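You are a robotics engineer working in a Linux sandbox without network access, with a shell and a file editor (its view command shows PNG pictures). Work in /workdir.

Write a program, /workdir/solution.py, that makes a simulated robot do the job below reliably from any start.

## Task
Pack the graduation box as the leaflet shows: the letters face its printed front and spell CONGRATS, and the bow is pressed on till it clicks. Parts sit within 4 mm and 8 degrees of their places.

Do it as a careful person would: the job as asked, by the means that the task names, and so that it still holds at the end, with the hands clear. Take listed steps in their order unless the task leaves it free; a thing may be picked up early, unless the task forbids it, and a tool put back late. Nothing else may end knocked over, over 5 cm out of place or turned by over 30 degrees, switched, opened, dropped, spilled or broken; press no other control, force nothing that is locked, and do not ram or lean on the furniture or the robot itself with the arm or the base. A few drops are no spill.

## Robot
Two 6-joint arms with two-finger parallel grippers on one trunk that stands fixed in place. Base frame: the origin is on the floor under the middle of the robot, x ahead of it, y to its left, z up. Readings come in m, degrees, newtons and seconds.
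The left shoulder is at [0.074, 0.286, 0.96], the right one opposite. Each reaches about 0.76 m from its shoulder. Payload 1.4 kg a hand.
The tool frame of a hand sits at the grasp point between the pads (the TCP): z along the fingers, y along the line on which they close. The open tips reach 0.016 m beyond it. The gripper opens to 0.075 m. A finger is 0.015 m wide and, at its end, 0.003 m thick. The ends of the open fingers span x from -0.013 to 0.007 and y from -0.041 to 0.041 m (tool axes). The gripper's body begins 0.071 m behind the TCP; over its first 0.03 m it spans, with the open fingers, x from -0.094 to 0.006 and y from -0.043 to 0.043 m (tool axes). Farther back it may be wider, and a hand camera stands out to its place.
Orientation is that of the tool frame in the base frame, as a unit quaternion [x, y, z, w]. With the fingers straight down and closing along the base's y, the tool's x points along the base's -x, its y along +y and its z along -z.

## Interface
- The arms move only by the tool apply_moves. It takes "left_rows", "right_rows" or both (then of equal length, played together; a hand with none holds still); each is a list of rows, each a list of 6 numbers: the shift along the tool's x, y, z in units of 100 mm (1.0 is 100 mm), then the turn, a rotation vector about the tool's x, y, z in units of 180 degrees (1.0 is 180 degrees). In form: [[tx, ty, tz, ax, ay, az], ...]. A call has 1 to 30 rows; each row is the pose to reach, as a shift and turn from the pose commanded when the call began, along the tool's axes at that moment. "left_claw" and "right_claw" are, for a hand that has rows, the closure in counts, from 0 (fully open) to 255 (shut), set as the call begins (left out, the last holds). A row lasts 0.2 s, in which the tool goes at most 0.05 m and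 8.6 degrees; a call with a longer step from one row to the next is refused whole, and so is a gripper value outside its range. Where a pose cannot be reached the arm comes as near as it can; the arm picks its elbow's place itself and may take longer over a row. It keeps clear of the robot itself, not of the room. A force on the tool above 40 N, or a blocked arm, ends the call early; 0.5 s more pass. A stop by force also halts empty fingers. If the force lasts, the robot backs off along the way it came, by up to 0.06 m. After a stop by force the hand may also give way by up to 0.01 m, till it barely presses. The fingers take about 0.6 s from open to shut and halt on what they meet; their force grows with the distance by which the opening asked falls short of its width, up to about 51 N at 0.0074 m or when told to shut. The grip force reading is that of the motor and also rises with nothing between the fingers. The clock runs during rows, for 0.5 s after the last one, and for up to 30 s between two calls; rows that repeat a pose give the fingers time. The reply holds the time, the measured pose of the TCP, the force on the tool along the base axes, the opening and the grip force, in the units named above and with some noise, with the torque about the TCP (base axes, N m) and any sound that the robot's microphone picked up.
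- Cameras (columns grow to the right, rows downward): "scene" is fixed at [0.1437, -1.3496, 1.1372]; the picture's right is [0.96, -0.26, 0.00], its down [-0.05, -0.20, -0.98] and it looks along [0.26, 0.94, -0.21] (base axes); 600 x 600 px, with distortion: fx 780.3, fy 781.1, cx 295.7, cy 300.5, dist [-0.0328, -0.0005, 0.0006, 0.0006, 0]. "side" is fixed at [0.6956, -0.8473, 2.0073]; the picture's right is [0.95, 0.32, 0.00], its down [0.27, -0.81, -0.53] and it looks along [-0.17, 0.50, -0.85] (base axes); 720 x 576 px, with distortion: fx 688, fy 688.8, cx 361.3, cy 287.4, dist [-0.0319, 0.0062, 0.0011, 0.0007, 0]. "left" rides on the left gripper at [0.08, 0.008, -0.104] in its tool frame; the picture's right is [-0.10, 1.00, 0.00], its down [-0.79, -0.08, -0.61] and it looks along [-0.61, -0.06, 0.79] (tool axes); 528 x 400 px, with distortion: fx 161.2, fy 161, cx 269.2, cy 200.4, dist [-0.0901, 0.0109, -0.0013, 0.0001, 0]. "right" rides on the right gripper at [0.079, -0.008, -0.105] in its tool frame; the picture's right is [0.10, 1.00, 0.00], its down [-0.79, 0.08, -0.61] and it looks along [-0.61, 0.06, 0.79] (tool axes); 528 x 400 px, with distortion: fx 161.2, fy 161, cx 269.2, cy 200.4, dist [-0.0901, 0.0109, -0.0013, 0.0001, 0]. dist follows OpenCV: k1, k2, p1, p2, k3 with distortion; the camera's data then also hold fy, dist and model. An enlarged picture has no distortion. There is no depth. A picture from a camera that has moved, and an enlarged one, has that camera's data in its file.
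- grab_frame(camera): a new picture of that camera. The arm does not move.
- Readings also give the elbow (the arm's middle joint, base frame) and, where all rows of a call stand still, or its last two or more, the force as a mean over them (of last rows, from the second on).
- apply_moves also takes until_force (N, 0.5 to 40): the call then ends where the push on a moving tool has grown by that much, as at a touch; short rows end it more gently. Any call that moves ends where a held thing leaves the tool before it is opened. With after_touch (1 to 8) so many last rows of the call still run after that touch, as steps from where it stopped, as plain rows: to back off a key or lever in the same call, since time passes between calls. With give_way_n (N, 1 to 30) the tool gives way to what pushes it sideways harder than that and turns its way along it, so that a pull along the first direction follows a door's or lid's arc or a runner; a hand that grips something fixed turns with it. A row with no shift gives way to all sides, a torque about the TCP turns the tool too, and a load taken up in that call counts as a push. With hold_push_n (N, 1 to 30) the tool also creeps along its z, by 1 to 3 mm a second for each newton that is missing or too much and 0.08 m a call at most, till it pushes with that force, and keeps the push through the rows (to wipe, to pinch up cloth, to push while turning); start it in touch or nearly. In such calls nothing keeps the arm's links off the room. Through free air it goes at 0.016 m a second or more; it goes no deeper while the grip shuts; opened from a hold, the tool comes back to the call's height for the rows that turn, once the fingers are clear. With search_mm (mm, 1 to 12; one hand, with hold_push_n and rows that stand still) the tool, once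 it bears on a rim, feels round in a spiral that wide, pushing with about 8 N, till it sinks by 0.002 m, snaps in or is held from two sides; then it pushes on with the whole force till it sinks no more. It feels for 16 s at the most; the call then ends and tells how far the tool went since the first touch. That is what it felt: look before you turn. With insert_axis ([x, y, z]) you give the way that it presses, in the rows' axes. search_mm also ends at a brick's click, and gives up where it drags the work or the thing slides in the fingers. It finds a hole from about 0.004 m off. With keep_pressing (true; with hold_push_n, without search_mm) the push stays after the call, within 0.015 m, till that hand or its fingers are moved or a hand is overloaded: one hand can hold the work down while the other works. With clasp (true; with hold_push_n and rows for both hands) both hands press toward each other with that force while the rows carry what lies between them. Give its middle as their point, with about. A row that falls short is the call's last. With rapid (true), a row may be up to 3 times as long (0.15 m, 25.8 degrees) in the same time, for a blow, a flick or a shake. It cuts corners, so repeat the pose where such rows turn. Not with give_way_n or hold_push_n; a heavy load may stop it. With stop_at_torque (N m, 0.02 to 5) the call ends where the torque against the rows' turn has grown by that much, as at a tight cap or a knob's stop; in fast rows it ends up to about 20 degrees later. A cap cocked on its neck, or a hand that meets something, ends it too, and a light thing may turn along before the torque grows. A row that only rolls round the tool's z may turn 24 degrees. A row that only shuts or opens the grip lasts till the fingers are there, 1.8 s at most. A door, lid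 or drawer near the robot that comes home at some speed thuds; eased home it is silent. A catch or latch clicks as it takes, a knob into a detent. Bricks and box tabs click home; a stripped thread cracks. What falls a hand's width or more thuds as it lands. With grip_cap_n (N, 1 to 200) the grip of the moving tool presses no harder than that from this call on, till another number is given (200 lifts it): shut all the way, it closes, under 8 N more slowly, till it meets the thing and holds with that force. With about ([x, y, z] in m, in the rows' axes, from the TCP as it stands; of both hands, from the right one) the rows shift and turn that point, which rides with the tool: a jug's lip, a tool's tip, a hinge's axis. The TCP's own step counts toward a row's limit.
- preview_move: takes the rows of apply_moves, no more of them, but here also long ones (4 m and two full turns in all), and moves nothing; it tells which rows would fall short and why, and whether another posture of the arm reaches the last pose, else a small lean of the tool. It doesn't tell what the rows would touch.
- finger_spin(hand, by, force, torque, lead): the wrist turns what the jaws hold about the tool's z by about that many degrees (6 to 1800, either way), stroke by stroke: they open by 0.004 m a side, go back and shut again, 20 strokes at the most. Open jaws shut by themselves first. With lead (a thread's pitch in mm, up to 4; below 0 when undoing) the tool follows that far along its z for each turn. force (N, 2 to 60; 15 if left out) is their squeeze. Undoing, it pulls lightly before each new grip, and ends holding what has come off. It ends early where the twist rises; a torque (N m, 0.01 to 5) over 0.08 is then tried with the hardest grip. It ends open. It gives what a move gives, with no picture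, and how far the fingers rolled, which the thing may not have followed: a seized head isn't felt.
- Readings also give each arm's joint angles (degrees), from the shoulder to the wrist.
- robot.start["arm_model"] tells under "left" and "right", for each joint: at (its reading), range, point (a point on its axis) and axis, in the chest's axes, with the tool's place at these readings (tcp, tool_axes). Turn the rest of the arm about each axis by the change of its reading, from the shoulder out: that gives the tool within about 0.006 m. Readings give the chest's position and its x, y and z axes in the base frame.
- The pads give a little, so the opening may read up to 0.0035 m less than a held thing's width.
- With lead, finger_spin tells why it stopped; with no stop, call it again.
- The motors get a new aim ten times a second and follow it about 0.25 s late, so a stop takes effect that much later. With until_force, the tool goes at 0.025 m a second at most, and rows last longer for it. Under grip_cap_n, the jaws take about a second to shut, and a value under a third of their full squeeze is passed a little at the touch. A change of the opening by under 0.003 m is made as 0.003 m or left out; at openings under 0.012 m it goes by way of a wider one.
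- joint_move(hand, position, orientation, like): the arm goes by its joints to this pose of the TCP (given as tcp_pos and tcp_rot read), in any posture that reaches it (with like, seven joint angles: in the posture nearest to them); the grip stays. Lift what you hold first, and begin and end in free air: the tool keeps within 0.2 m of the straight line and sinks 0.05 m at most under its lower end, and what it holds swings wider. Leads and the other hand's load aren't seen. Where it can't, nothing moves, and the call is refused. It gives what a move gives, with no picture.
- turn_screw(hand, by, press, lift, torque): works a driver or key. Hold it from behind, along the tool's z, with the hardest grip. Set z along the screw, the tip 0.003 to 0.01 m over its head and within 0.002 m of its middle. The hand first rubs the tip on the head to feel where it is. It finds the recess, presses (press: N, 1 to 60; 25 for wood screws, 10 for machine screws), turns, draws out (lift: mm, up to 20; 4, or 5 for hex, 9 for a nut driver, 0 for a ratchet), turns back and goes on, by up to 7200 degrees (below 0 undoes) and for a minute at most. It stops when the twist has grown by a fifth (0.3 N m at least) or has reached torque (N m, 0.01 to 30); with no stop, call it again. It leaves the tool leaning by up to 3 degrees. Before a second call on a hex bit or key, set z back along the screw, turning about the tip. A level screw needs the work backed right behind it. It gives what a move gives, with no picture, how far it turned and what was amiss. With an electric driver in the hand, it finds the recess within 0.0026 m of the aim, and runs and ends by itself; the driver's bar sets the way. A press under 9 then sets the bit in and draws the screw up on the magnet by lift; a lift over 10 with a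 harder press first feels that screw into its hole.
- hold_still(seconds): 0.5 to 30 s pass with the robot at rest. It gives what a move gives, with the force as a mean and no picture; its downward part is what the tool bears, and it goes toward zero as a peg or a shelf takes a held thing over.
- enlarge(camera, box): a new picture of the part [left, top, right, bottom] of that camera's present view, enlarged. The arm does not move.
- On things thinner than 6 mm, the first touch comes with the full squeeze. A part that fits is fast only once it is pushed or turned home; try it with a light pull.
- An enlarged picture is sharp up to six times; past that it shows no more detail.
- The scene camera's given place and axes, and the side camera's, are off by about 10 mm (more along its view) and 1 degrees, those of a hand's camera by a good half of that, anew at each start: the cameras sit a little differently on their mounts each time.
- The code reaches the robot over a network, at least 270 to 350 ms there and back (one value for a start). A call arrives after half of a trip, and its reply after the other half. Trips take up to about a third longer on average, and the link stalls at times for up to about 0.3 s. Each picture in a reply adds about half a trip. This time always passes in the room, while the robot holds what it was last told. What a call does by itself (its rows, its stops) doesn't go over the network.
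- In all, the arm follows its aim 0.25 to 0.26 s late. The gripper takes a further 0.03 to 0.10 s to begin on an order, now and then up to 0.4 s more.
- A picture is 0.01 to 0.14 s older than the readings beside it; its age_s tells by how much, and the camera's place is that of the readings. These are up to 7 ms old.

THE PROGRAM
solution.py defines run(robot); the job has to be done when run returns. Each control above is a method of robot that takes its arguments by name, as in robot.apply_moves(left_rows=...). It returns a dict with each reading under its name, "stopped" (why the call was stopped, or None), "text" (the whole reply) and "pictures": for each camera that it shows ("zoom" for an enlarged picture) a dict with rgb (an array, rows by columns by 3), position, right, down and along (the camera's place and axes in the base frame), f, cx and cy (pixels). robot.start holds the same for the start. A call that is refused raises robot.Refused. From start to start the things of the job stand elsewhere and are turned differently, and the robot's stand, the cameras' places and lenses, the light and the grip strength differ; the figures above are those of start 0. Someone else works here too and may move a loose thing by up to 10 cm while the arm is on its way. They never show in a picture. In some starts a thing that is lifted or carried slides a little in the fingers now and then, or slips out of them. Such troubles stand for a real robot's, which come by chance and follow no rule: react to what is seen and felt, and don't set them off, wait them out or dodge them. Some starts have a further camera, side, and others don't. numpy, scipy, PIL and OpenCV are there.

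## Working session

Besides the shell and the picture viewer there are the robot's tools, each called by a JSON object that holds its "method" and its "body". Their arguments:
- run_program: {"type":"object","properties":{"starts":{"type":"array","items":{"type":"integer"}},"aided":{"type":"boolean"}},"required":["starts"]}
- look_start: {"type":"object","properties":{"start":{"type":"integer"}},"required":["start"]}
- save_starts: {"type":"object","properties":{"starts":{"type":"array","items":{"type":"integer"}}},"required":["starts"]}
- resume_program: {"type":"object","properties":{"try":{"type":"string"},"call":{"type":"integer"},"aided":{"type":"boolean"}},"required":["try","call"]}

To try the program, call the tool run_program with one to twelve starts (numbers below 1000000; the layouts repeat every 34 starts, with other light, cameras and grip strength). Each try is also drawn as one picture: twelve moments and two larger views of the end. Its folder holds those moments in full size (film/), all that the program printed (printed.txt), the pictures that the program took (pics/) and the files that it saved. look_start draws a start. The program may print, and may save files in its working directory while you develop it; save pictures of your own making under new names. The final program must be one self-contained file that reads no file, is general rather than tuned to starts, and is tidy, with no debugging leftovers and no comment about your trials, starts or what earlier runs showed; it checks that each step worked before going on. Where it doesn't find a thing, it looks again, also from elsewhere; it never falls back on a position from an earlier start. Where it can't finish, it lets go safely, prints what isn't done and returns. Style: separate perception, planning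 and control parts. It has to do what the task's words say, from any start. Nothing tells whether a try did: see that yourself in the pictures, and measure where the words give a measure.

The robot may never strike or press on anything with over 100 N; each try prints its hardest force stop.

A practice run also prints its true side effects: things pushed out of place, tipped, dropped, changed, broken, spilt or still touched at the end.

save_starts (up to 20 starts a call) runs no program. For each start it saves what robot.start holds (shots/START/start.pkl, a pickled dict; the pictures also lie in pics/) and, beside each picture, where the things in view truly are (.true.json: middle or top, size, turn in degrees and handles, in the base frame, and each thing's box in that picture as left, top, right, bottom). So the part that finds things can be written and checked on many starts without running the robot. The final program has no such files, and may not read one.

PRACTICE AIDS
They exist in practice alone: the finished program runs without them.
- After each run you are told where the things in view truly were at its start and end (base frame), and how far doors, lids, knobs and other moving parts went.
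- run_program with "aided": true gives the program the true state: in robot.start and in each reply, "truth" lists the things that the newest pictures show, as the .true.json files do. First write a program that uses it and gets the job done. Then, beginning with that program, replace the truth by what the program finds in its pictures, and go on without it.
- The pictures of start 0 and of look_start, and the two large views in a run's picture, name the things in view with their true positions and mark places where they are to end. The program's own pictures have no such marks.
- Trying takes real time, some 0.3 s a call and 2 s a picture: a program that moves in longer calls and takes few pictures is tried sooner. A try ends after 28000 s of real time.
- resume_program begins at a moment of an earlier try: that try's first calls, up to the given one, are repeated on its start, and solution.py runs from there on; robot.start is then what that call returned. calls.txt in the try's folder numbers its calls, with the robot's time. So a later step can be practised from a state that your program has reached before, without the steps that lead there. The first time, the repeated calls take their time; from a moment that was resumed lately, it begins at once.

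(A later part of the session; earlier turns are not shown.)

```bash
cd /workdir && ls && wc -l src/*.py && cat src/70_job.py
```

```text
__pycache__
build.sh
dev
keep
pics
runs
shots
solution.py
src
start0
   149 src/10_geometry.py
   136 src/20_robot.py
   363 src/25_shapes.py
   313 src/30_vision.py
   107 src/40_calibration.py
   226 src/45_survey.py
    53 src/50_planning.py
   291 src/55_moves.py
   171 src/60_control.py
   218 src/65_hand.py
   197 src/70_job.py
  2224 total


# ======================================================================================
# The job
# ======================================================================================

class Job:
    def __init__(self, robot):
        self.robot, self.active, self.seats, self.cakes = robot, None, {}, []
        self.arms = {side: Arm(robot, side) for side in ("left", "right")}
        self.eyes = {side: Eye(robot, arm) for side, arm in self.arms.items()}

    def park(self, arm):
        arm.travel(radial_pose(arm.model, *PARKING), **arm.jaws(FULL_GAP))

    def calibrate(self):
        for arm in self.arms.values():
            self.park(arm)
        calibration = Calibration({side: arm.model for side, arm in self.arms.items()}, self.arms["left"].model.base[2] - 0.22)
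        self.views, box_views = [], []
        for side, arm in self.arms.items():
            eye = self.eyes[side]
            for x, y in FIRST_LOOKS:
                arm.travel(overview_pose(arm.model, origin(calibration.box) + [x, y, 0]))
                if calibration.sight(side, eye.look()):
                    break
            else:
                raise Trouble("the box was not found")
            target, fingers = origin(calibration.box), []
            for index, pose in enumerate(viewing_poses(arm.model, target, target[2], 11)):
                arm.travel(pose, **arm.jaws((FULL_GAP, 0.03, 0.05)[index % 3]))
                view = eye.look_at(carry(calibration.box, rectangle(0.18, 0.12, 0)))
                if calibration.sight(side, view):
                    box_views.append(view)
                if index % 2:
                    fingers.append(eye.look(Eye.FINGERS))
            calibration.sight_fingers(side, fingers)
            arm.anchor()
            for x, y in SURVEY[side]:
                spot = np.array([target[0] + x, y, target[2]])
                arm.travel(overview_pose(arm.model, spot), **arm.jaws(FULL_GAP))
                self.views.append(eye.look_at(spot + circle(0.23, 0)))
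            self.park(arm)
        self.calibration = calibration
        for view in self.views + box_views:
            view.locate()
        box, shape = calibration.box, Box(calibration.scale)
        box = max((box, box @ turn(Z, np.pi)), key=lambda pose: np.median(shape.print_seen(box_views, pose) or [0.04]))
        self.scene = Scene(self.views, box, calibration.scale, self.robot.start["chest position"])
        self.planner = Planner(self.scene, calibration.models)
        self.hands = {side: Hand(self.arms[side], self.eyes[side], self.planner) for side in self.arms}

    def hand(self, side):
        """That hand, once the other has made room."""
        if self.active not in (None, side):
            self.hands[self.active].park()
        self.active = side
        return self.hands[side]

    def seat(self, base, x, y, z, depth):
        unit = base.shape.unit
        return Seat(base, np.array([x, y, z]) * unit, depth * unit, self.scene.box)

    def persist(self, step, *arguments):
        """Repeats a step till it says that it is done, looking again for whatever it has lost."""
        troubles = []
        for _ in range(10):
            try:
                while troubles:
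                    self.mend(troubles.pop())
                if step(*arguments):
                    return
            except (Lost, Stopped) as trouble:
                troubles.append(trouble)
        raise Trouble("a step kept failing")

    def mend(self, trouble):
        if isinstance(trouble, Stopped):
            self.hands[self.active].recover()
        else:
            note("lost", trouble.thing, None, None)
            free = [side for side, hand in self.hands.items() if not hand.load]
            self.hand(min(free, key=lambda side: length(self.arms[side].model.base - trouble.thing.middle))).search(self.scene.landmark(trouble.thing))

    def transfer(self, thing, move, seat):
        hand = self.hand(move.side)
        note("move", thing, move, None)
        hand.take(thing, move.grasp)
        hand.rise()
        self.unload(hand, seat)

    def unload(self, hand, seat):
        """Puts the hand's load into the seat or, failing that, on the table."""
        if not hand.put(seat) and not any(hand.put(Seat.on_table(place)) for place in self.planner.free_places(hand.load)):
            raise Trouble(f"the {hand.load.name} could not be put down")

    def bring(self, thing, seat):
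        """One move towards having the thing in its seat. Returns whether it is there."""
        for side, hand in self.hands.items():
            if hand.load:
                self.unload(self.hand(side), seat)
        if seat.holds(thing):
            return True
        move = self.planner.transfer(thing, seat.pose)
        place, first, cost = self.planner.stopover(thing, seat.pose) if move.cost > 10 else (None, None, np.inf)
        if thing is self.scene.insert and min(cost, move.cost) > 16:
            side, path, end = self.planner.tow(thing, seat.pose)
            self.hand(side).tow(thing, path, end)
        elif cost + 2 < move.cost:
            self.transfer(thing, first, Seat.on_table(place))
        elif np.isfinite(move.cost):
            self.transfer(thing, move, seat)
        else:
            raise Trouble(f"the {thing.name} is out of reach")
        note("result", thing, seat, None)
        return seat.holds(thing)

    def draw_box(self, goal):
        """One move towards having the box at the goal. Returns whether it is there."""
        box = self.scene.box
        if apart(box.pose, goal) < 0.015 and abs(wrap(heading(box.pose) - heading(goal))) < 6 * DEG:
            return True
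        for thing in self.planner.in_the_way(box, goal):
            place, move, _ = self.planner.stopover(thing, None, self.planner.swept(box, goal))
            if not move:
                raise Trouble(f"the {thing.name} is in the way")
            self.transfer(thing, move, Seat.on_table(place))
        move = self.planner.drag(box, goal)
        note("move", box, move, None)
        if not np.isfinite(move.cost):
            raise Trouble("the box is out of reach")
        self.hand(move.side).drag(box, move.grasp, inverse(box.pose) @ goal)
        return False

    def place(self, thing, seat):
        self.persist(self.bring, thing, seat)
        self.seats[thing], thing.base = seat, seat.base

    def crooked_letters(self):
        """Looks over the filled box. Returns the picks that stand badly, each with its place."""
        box, hand, crooked = self.scene.box, self.hands[self.active], []
        hand.look_over(origin(box.pose), 0.28)
        hand.locate(box, 14 * MM)
        for (x, y), cake, pick in zip(SLOTS, self.cakes, self.scene.picks):
            view = hand.look_at(cake, pick)
            hand.locate(cake, 6 * MM, view, rise=0.1 * MM)
            hand.locate(pick, 5 * MM, view, rise=0.1 * MM)
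            place = self.seat(box, x, y, Box.FLOOR + Cake.HOLE_FLOOR, 0).pose
            middle = origin(cake.pose) + (origin(pick.pose) - origin(cake.pose)) * Pick.HALF_WAY
            note("stand", pick, place, middle)
            if length((middle - origin(place))[:2]) > 3.2 * MM or abs(wrap(heading(pick.pose) - heading(place), np.pi)) > 4 * DEG:
                crooked.append((pick, place))
        return crooked

    def straighten_letters(self):
        for _ in range(2):
            crooked = self.crooked_letters()
            for pick, place in crooked:
                goal = alike(upright(*origin(place)[:2], pick.pose[2, 3], heading(place)), pick.pose)
                move = self.planner.drag(pick, goal)
                note("move", pick, move, None)
                if np.isfinite(move.cost):
                    self.hand(move.side).drag(pick, move.grasp, inverse(pick.pose) @ goal)
            if not crooked:
                break
        return True

    def fasten(self, bow, seat):
        """One try at having the bow clicked home. Returns whether it is."""
        if not any(arm.clicked for arm in self.arms.values()):
            self.place(bow, seat)
        if not any(arm.clicked for arm in self.arms.values()):
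            side, target = self.planner.pressing(bow)
            self.hand(side).press(bow, target)
        return any(arm.clicked for arm in self.arms.values())

    def pack(self):
        scene, box, cakes = self.scene, self.scene.box, self.cakes
        if not self.seats:
            self.persist(self.draw_box, self.planner.packing_places()[0][0])
            self.place(scene.insert, self.seat(box, 0, 0, Box.FLOOR, 20))
        for (x, y), flavour in list(zip(SLOTS, FLAVOURS))[len([c for c in cakes if c in self.seats]):]:
            seat = self.seat(box, x, y, Box.FLOOR, 13)
            choice = [cake for cake in scene.cakes if cake.name.startswith(flavour) and cake not in cakes]
            cake = min(choice, key=lambda cake: 0 if seat.holds(cake) else self.planner.transfer(cake, seat.pose).cost)
            self.place(cake, seat)
            cakes.append(cake)
        for pick, cake in zip(scene.picks, cakes):
            if pick not in self.seats:
                self.place(pick, self.seat(cake, 0, 0, Cake.HOLE_FLOOR, 20))
        if box.shape.colour != "dark":
            self.persist(self.straighten_letters)
        box.shape.veil()
        if scene.lid not in self.seats:
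            self.place(scene.lid, self.seat(box, 0, 0, Box.LEDGE, 20))
        self.persist(self.fasten, scene.bow, self.seat(scene.lid, 0, 0, Lid.TOP + 2, 14))
        self.hands[self.active].park()
```

```bash
cd /workdir && cat src/65_hand.py src/60_control.py
```

```text
class Hand:
    """Takes things and puts them down with one arm, guided by its camera."""

    def __init__(self, arm, eye, planner):
        self.arm, self.eye, self.planner, self.scene = arm, eye, planner, planner.scene
        self.load = self.hold = self.usual_hold = None

    def moved(self, stopped=None):
        thing = self.load
        if thing:
            thing.pose = self.arm.pose @ self.hold
            if self.arm.gap < 0.2 * thing.shape.grip.width * MM:
                self.lose_load()
        if stopped:
            raise Stopped(stopped)

    def lose_load(self):
        thing, self.load, self.arm.weight = self.load, None, 0.0
        thing.pose, thing.level = upright(*origin(thing.pose)[:2], self.scene.table, heading(thing.pose)), self.scene.table
        raise Lost(thing)

    def recover(self):
        """Gets clear after a stop and makes sure of the load."""
        self.rise(0.015)
        if self.load:
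            self.check_hold()

    def glide(self, poses, stride=0.03, **options):
        self.moved(self.arm.glide(poses, stride, **options))

    def straight(self, pose, stride=0.008, **options):
        self.glide(blend(self.arm.pose, pose), stride, **options)

    def rise(self, height=HOVER):
        self.straight(shift(z=height) @ self.arm.pose, 0.01)

    def go_above(self, pose, **options):
        """Goes up and across to a place over the pose."""
        up, across = route(self.scene, self.arm.model, self.arm.pose, pose, self.arm.gap, self.load)
        if up[-1, 2, 3] > up[0, 2, 3] + 5 * MM:
            self.glide(up, 0.02)
        self.arm.anchor()
        self.glide(across, **options)

    def park(self):
        self.go_above(radial_pose(self.arm.model, *PARKING))

    def look_at(self, *things, margin=0.015):
        corners = np.concatenate([carry(thing.pose, thing.shape.corners) for thing in things])
        return self.eye.look_at(corners + margin * unit_length(corners - corners.mean(0)))

    def locate(self, thing, reach, view=None, **limits):
        view = view or self.look_at(thing, margin=0.01 + reach)
        fit = self.scene.measure(thing, [view], reach, **limits)
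        note("locate", thing, [view], fit)
        if fit.points < 30:
            return
        is_grazing = view.pose[2, 3] < thing.middle[2] + 0.06
        if fit.trust < thing.shape.least_support * (0.55 if is_grazing else 1) or apart(fit.pose, thing.pose) > 2 * reach:
            raise Lost(thing)
        if fit.support > thing.shape.usable_support:
            self.scene.accept(thing, fit)

    def look_over(self, spot, distance):
        self.go_above(overview_pose(self.arm.model, spot, distance), **self.arm.jaws(FULL_GAP))

    def search(self, thing):
        """Looks for a thing round its last place, from one spot after another."""
        for x, y in SEARCH:
            spot = np.r_[origin(thing.pose)[:2] + [x, y], self.scene.table]
            self.look_over(spot, 0.32)
            for pose in self.scene.guesses(thing, self.eye.look_at(spot + circle(0.12 + thing.shape.radius, 0))):
                if self.scene.confirm(thing, pose, self.look_at(replace(thing, pose=pose), margin=0.025)):
                    return
        raise Trouble(f"the {thing.name} was not found again")

    def track(self, thing, target, reach):
        """Looks at the thing. Returns the hand's target, moved as the thing turned out to have moved."""
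        before = thing.pose
        self.locate(thing, reach)
        is_round = thing.shape.symmetry > 2
        return (shift(*origin(thing.pose) - origin(before)) if is_round else thing.pose @ inverse(before)) @ target

    def reach_for(self, thing, target, gap):
        """Comes down to a target at the thing, looking at the thing on the way. Returns the target as last seen."""
        self.go_above(shift(z=HOVER) @ target, **self.arm.jaws(gap))
        target = self.track(thing, target, 14 * MM)
        for _ in range(3):
            self.straight(shift(z=HOVER) @ target, 0.015)
            target = self.track(thing, target, 8 * MM)
            self.straight(shift(z=0.4 * HOVER) @ target)
            self.straight(target)
            note("down", thing, target, self.arm)
            self.arm.rest()
            target = self.track(thing, target, 6 * MM)
            if length(carry(self.arm.pose, PAD) - carry(target, PAD)) < 6.5 * MM:
                return target
            self.arm.aim_off()
        raise Stopped(f"the hand did not get to the {thing.name}")

    def take(self, thing, grasp):
        arm = self.arm
        target = self.reach_for(thing, thing.pose @ grasp, opening(thing.shape))
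        arm.grip(thing.shape.grip.force, closure(thing.shape))
        note("gripped", thing, target, arm)
        centring = shift(y=-carry(inverse(arm.pose) @ target, PAD)[1])
        self.load, self.hold = thing, centring @ inverse(arm.pose) @ thing.pose
        self.usual_hold = self.hold
        self.moved()
        thing.base, arm.weight = None, thing.shape.grip.weight

    def check_hold(self):
        thing = self.load
        view = self.look_at(thing, margin=0.02)
        thing.pose = view.hand @ self.usual_hold
        fit, has_slid = self.scene.measure_held(thing, view)
        note("hold", thing, [view], fit)
        if fit.support < 0.55 and self.arm.reply[self.arm.side + "_gripper_force"] < 1:
            self.lose_load()
        if fit.support > 0.8 * thing.shape.least_support:
            self.hold = inverse(view.hand) @ fit.pose
            if has_slid:
                self.usual_hold = self.hold
        self.moved()
        return view

    def misses(self, goal):
        """How far the load's foot is from where it should be; for a snug one, all round its rim."""
        rim = self.load.shape.footprint * self.load.shape.snug
        return carry(self.load.pose, rim) - carry(goal, rim)

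    def line_up(self, seat):
        """Brings the load just above its seat. Returns its attitude there, or None if the arm cannot give it one."""
        thing, attitude, over = self.load, None, shift(z=seat.depth + 6 * MM)
        for attempt, tolerance in enumerate(np.array([0, 2.2, 2.2, 2.6, 3, 4]) * MM):
            if attempt < 2:
                attitude = self.planner.attitude(self.arm.side, thing, self.hold, seat.pose)
                if attitude is None:
                    return None
            target = over @ seat.pose @ attitude @ inverse(self.hold)
            if attempt == 0:
                self.go_above(shift(z=0.02) @ target)
            else:
                if attempt > 1:
                    self.arm.aim_off()
                    self.straight(shift(z=0.02) @ target)
                self.straight(target)
                note("hover", thing, target, self.arm)
                self.arm.rest()
            self.check_hold()
            if seat.base.shape:
                self.locate(seat.base, 6 * MM if attempt else 14 * MM)
            miss = self.misses(over @ seat.pose @ attitude)
            note("miss", thing, miss, None)
            if length(miss[:, :2]).max() < tolerance * (1 if seat.base.shape else 5):
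                return attitude
        return None

    def put(self, seat):
        """Sets the load into its seat. Returns whether it went in."""
        thing = self.load
        for _ in range(3):
            attitude = self.line_up(seat)
            if attitude is None:
                break
            self.straight(seat.pose @ attitude @ inverse(self.hold), free=False)
            note("seated", thing, seat.pose @ attitude @ inverse(self.hold), self.arm)
            self.arm.rest()
            view = self.check_hold()
            if seat.base.shape and seat.base is not self.scene.box:
                self.locate(seat.base, 6 * MM, view)
            miss = self.misses(seat.pose @ attitude)
            note("miss", thing, miss, None)
            if miss[:, 2].max() < 0.45 * seat.depth and length(miss[0, :2]) < 8 * MM and lean(thing.pose) < 12 * DEG:
                self.release(seat.pose[2, 3], seat.base if seat.base.shape else None)
                if thing.base and not seat.holds(thing):
                    self.locate(thing.base, 8 * MM)
                    self.locate(thing, 7 * MM)
                return True
            self.rise(0.02)
        return False

    def release(self, level, base=None):
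        thing = self.load
        if self.arm.weight:
            self.arm.bear(0)
        self.arm.open_to(letting_go(thing.shape))
        self.load, thing.level, thing.base, thing.is_askew = None, level, base, False
        thing.pose = upright(*origin(thing.pose)[:2], level, heading(thing.pose))
        self.rise()
        self.locate(thing, 7 * MM)

    def press(self, thing, target):
        """Presses on the thing with shut fingers, harder and harder till it clicks."""
        self.reach_for(thing, target, 0)
        for force in PRESSING_FORCES:
            self.moved(self.arm.bear(-force, 3))
            if self.arm.clicked:
                break
        self.moved(self.arm.bear(0, 3))
        self.rise()
        self.locate(thing, 7 * MM)

    def drag(self, thing, grasp, step):
        base = thing.base
        self.take(thing, grasp)
        self.glide(slide(thing.pose, thing.pose @ step, 12) @ inverse(self.hold), 0.01, free=False)
        self.arm.rest()
        self.release(thing.level, base)

    def tow(self, thing, path, end):
        self.glide(self.reach_for(thing, path[0], 0) @ inverse(path[0]) @ path, 0.008, free=False)
        thing.pose = end
        self.straight(shift(*0.01 * unit_length(origin(path[0]) - origin(path[-1]))) @ self.arm.pose)
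        self.rise()
        self.search(thing)


# ======================================================================================
# Control
# ======================================================================================

class Friction:
    """How far a joint's command has to run ahead of the joint, refined from every free move."""

    def __init__(self):
        self.learned = np.zeros((2, 6))
        self.count = np.zeros((2, 6))

    @staticmethod
    def lag(joints, direction):
        band = np.array([0.3, 0.45 + 0.12 * abs(gravity_load(joints)[0]), 1.1, 1.3, 1.05, 1.05]) * DEG
        return np.array([0, -0.3, -0.3, 0, 0, 0]) * DEG + direction * band

    def lead(self, joints, direction):
        back, forth = self.learned
        return self.lag(joints, direction) + (forth + back) / 2 + direction * (forth - back) / 2

    def learn(self, direction, miss):
        for joint in np.flatnonzero(direction):
            index = (int(direction[joint] > 0), joint)
            self.count[index] += 1
            self.learned[index] += np.clip(miss[joint], -DEG, DEG) * max(1 / (self.count[index] + 1), 0.15)


class Arm:
    """Moves one arm along paths of joint angles and works its gripper."""

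    EASING = np.array([0, 0.6, 0.7, 0.6, 0, 0])
    STIFFNESS = np.array([80, 80, 80, 10, 10, 10])

    def __init__(self, robot, side):
        self.robot, self.side = robot, side
        self.model = Kinematics(side, robot.start["chest position"])
        self.friction, self.sounds = Friction(), ""
        self.note(robot.start)
        self.command, self.weight = self.motors.copy(), 0.0
        self.lag, self.miss, self.trim = np.zeros((3, 6))

    def note(self, reply):
        self.reply = reply
        self.reading = shift(*reply[self.side + "_tcp_pos"])
        self.reading[:3, :3] = Rotation.from_quat(reply[self.side + "_tcp_rot"]).as_matrix()
        self.motors = self.model.backward(self.reading)
        self.gap = reply[self.side + "_finger_gap"]
        self.sounds += str(reply.get("heard") or "")

    @property
    def clicked(self):
        """Whether a click was heard since the last grip."""
        return "snap" in self.sounds or "click" in self.sounds

    @property
    def joints(self):
        return self.motors + self.model.play(self.lag)

    @property
    def pose(self):
        return self.model.hand(self.joints)

    def strides(self, first, second, metres, angle):
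        """How many steps of that size lie between two sets of joint angles."""
        poses = self.model.forward(np.linspace(first, second, 9))
        steps = unscrew(inverse(poses[:-1]) @ poses[1:])
        return 8 * max(length(steps[:, :3]).max() / metres, length(steps[:, 3:]).max() / angle)

    def send(self, commands, **options):
        """Plays joint commands as rows. Returns why the robot stopped early, if it did."""
        rows = [self.command]
        for command in np.clip(commands, JOINT_LOW - 2 * DEG, JOINT_HIGH + 2 * DEG):
            count = int(self.strides(rows[-1], command, 0.046, 8 * DEG)) + 1
            rows += list(np.linspace(rows[-1], command, count + 1)[1:])
        for start in range(1, len(rows), 30):
            chunk = np.array(rows[start:start + 30])
            steps = unscrew(inverse(self.model.forward(self.command)) @ self.model.forward(chunk))
            options[self.side + "_rows"] = (steps / ([0.1] * 3 + [np.pi] * 3)).tolist()
            self.note(self.robot.apply_moves(**options))
            short = next((key for key in self.reply if "out of reach" in key), None)
            if self.reply["stopped"] or short:
                self.lag = self.friction.lag(self.motors, 0)
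                self.command, self.weight = self.motors + self.lag, max(self.weight, 0.0)
                if short:
                    self.anchor()
                return self.reply["stopped"] or short
            self.command = chunk[-1]
        return None

    def anchor(self):
        """States the present command outright: rows are relative, and a stop of either arm resets the commands."""
        self.trim = np.zeros(6)
        pose = self.model.forward(self.command)
        try:
            self.note(self.robot.joint_move(hand=self.side, position=origin(pose).tolist(),
                                            orientation=Rotation.from_matrix(pose[:3, :3]).as_quat().tolist(),
                                            like=np.insert(self.command / DEG, 2, 0).tolist()))
        except self.robot.Refused:
            pass

    def follow(self, path, free=True, **options):
        """Drives the joints through the path, each command leading its joint by the friction."""
        easing = self.EASING * (self.friction.lag(self.joints, 0) - self.lag)
        commands, previous = [], self.joints
        direction, run = np.zeros(6), np.zeros(6)
        for joints in path:
            step = joints - previous
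            moving = np.abs(step) > 1e-5
            run = np.where(moving & (np.sign(step) != direction), 0, run) + np.abs(step)
            direction = np.where(moving, np.sign(step), direction)
            lag = np.where(direction, self.friction.lag(joints, direction), self.lag + easing)
            leading = joints - self.model.play(lag) + self.friction.lead(joints, direction) + self.trim
            if self.weight:
                leading -= self.weight * self.sag(joints)
            commands.append(np.where(direction, leading, self.command + easing))
            previous = joints
        self.lag = lag
        stopped = self.send(commands + commands[-1:], **options)
        if free and not stopped:
            self.miss = path[-1] - self.joints
            self.friction.learn(direction * (run > 1.5 * DEG), self.miss)
        return stopped

    def aim_off(self):
        """Allows for the last free move's miss, till the arm travels on."""
        self.trim = np.clip(self.trim + 0.7 * self.miss, -2 * DEG, 2 * DEG)

    def paced(self, waypoints, stride):
        """Rows from here through the joint angles that start and end gently."""
        waypoints = np.r_[[self.joints], np.clip(bent(np.array(waypoints), JOINT_LOW[2]), JOINT_LOW - 2 * DEG, JOINT_HIGH + 2 * DEG)]
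        ends = np.cumsum([0] + [self.strides(a, b, stride, 6 * DEG) for a, b in zip(waypoints, waypoints[1:])])
        share = np.linspace(0, 1, int(1.4 * ends[-1]) + 3)[1:]
        share -= 0.7 * np.sin(2 * np.pi * share) / (2 * np.pi)
        return np.array([np.interp(share * ends[-1], ends, angles) for angles in waypoints.T]).T

    def travel(self, pose, stride=0.035, **options):
        return self.follow(self.paced([self.model.joints(pose)], stride), **options)

    def glide(self, poses, stride, **options):
        """Follows the poses, of which the first is about the present one."""
        joints = self.model.joints(poses)
        joints += (self.joints - joints[0]) * np.linspace(1, 0, len(joints))[:, None]
        return self.follow(self.paced(joints[1:], stride), **options)

    def rest(self):
        """Takes the lead off the joints, which would otherwise creep on."""
        self.follow([self.joints], free=False)

    def sag(self, joints):
        """How far each joint gives way to one newton of weight at the fingertips."""
        return -self.model.jacobian(joints, TIP)[2] / self.STIFFNESS

    def bear(self, weight, rows=1):
        """Sets the commands against a weight in the hand. A negative one makes it press straight down."""
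        last = self.command - (weight - self.weight) * self.sag(self.joints)
        self.weight = weight
        return self.send(list(np.linspace(self.command, last, rows + 1)[1:]) + [last] * 2)

    def jaws(self, gap):
        return {self.side + "_claw": int(np.clip(round(255 * (1 - gap / FULL_GAP)), 0, 255))}

    def open_to(self, gap):
        self.send([self.command] * 2, **self.jaws(gap))

    def grip(self, force, gap):
        self.sounds = ""
        self.send([self.command] * 2, grip_cap_n=force, **self.jaws(gap))
        if gap:
            self.send([self.command] * 4)
```

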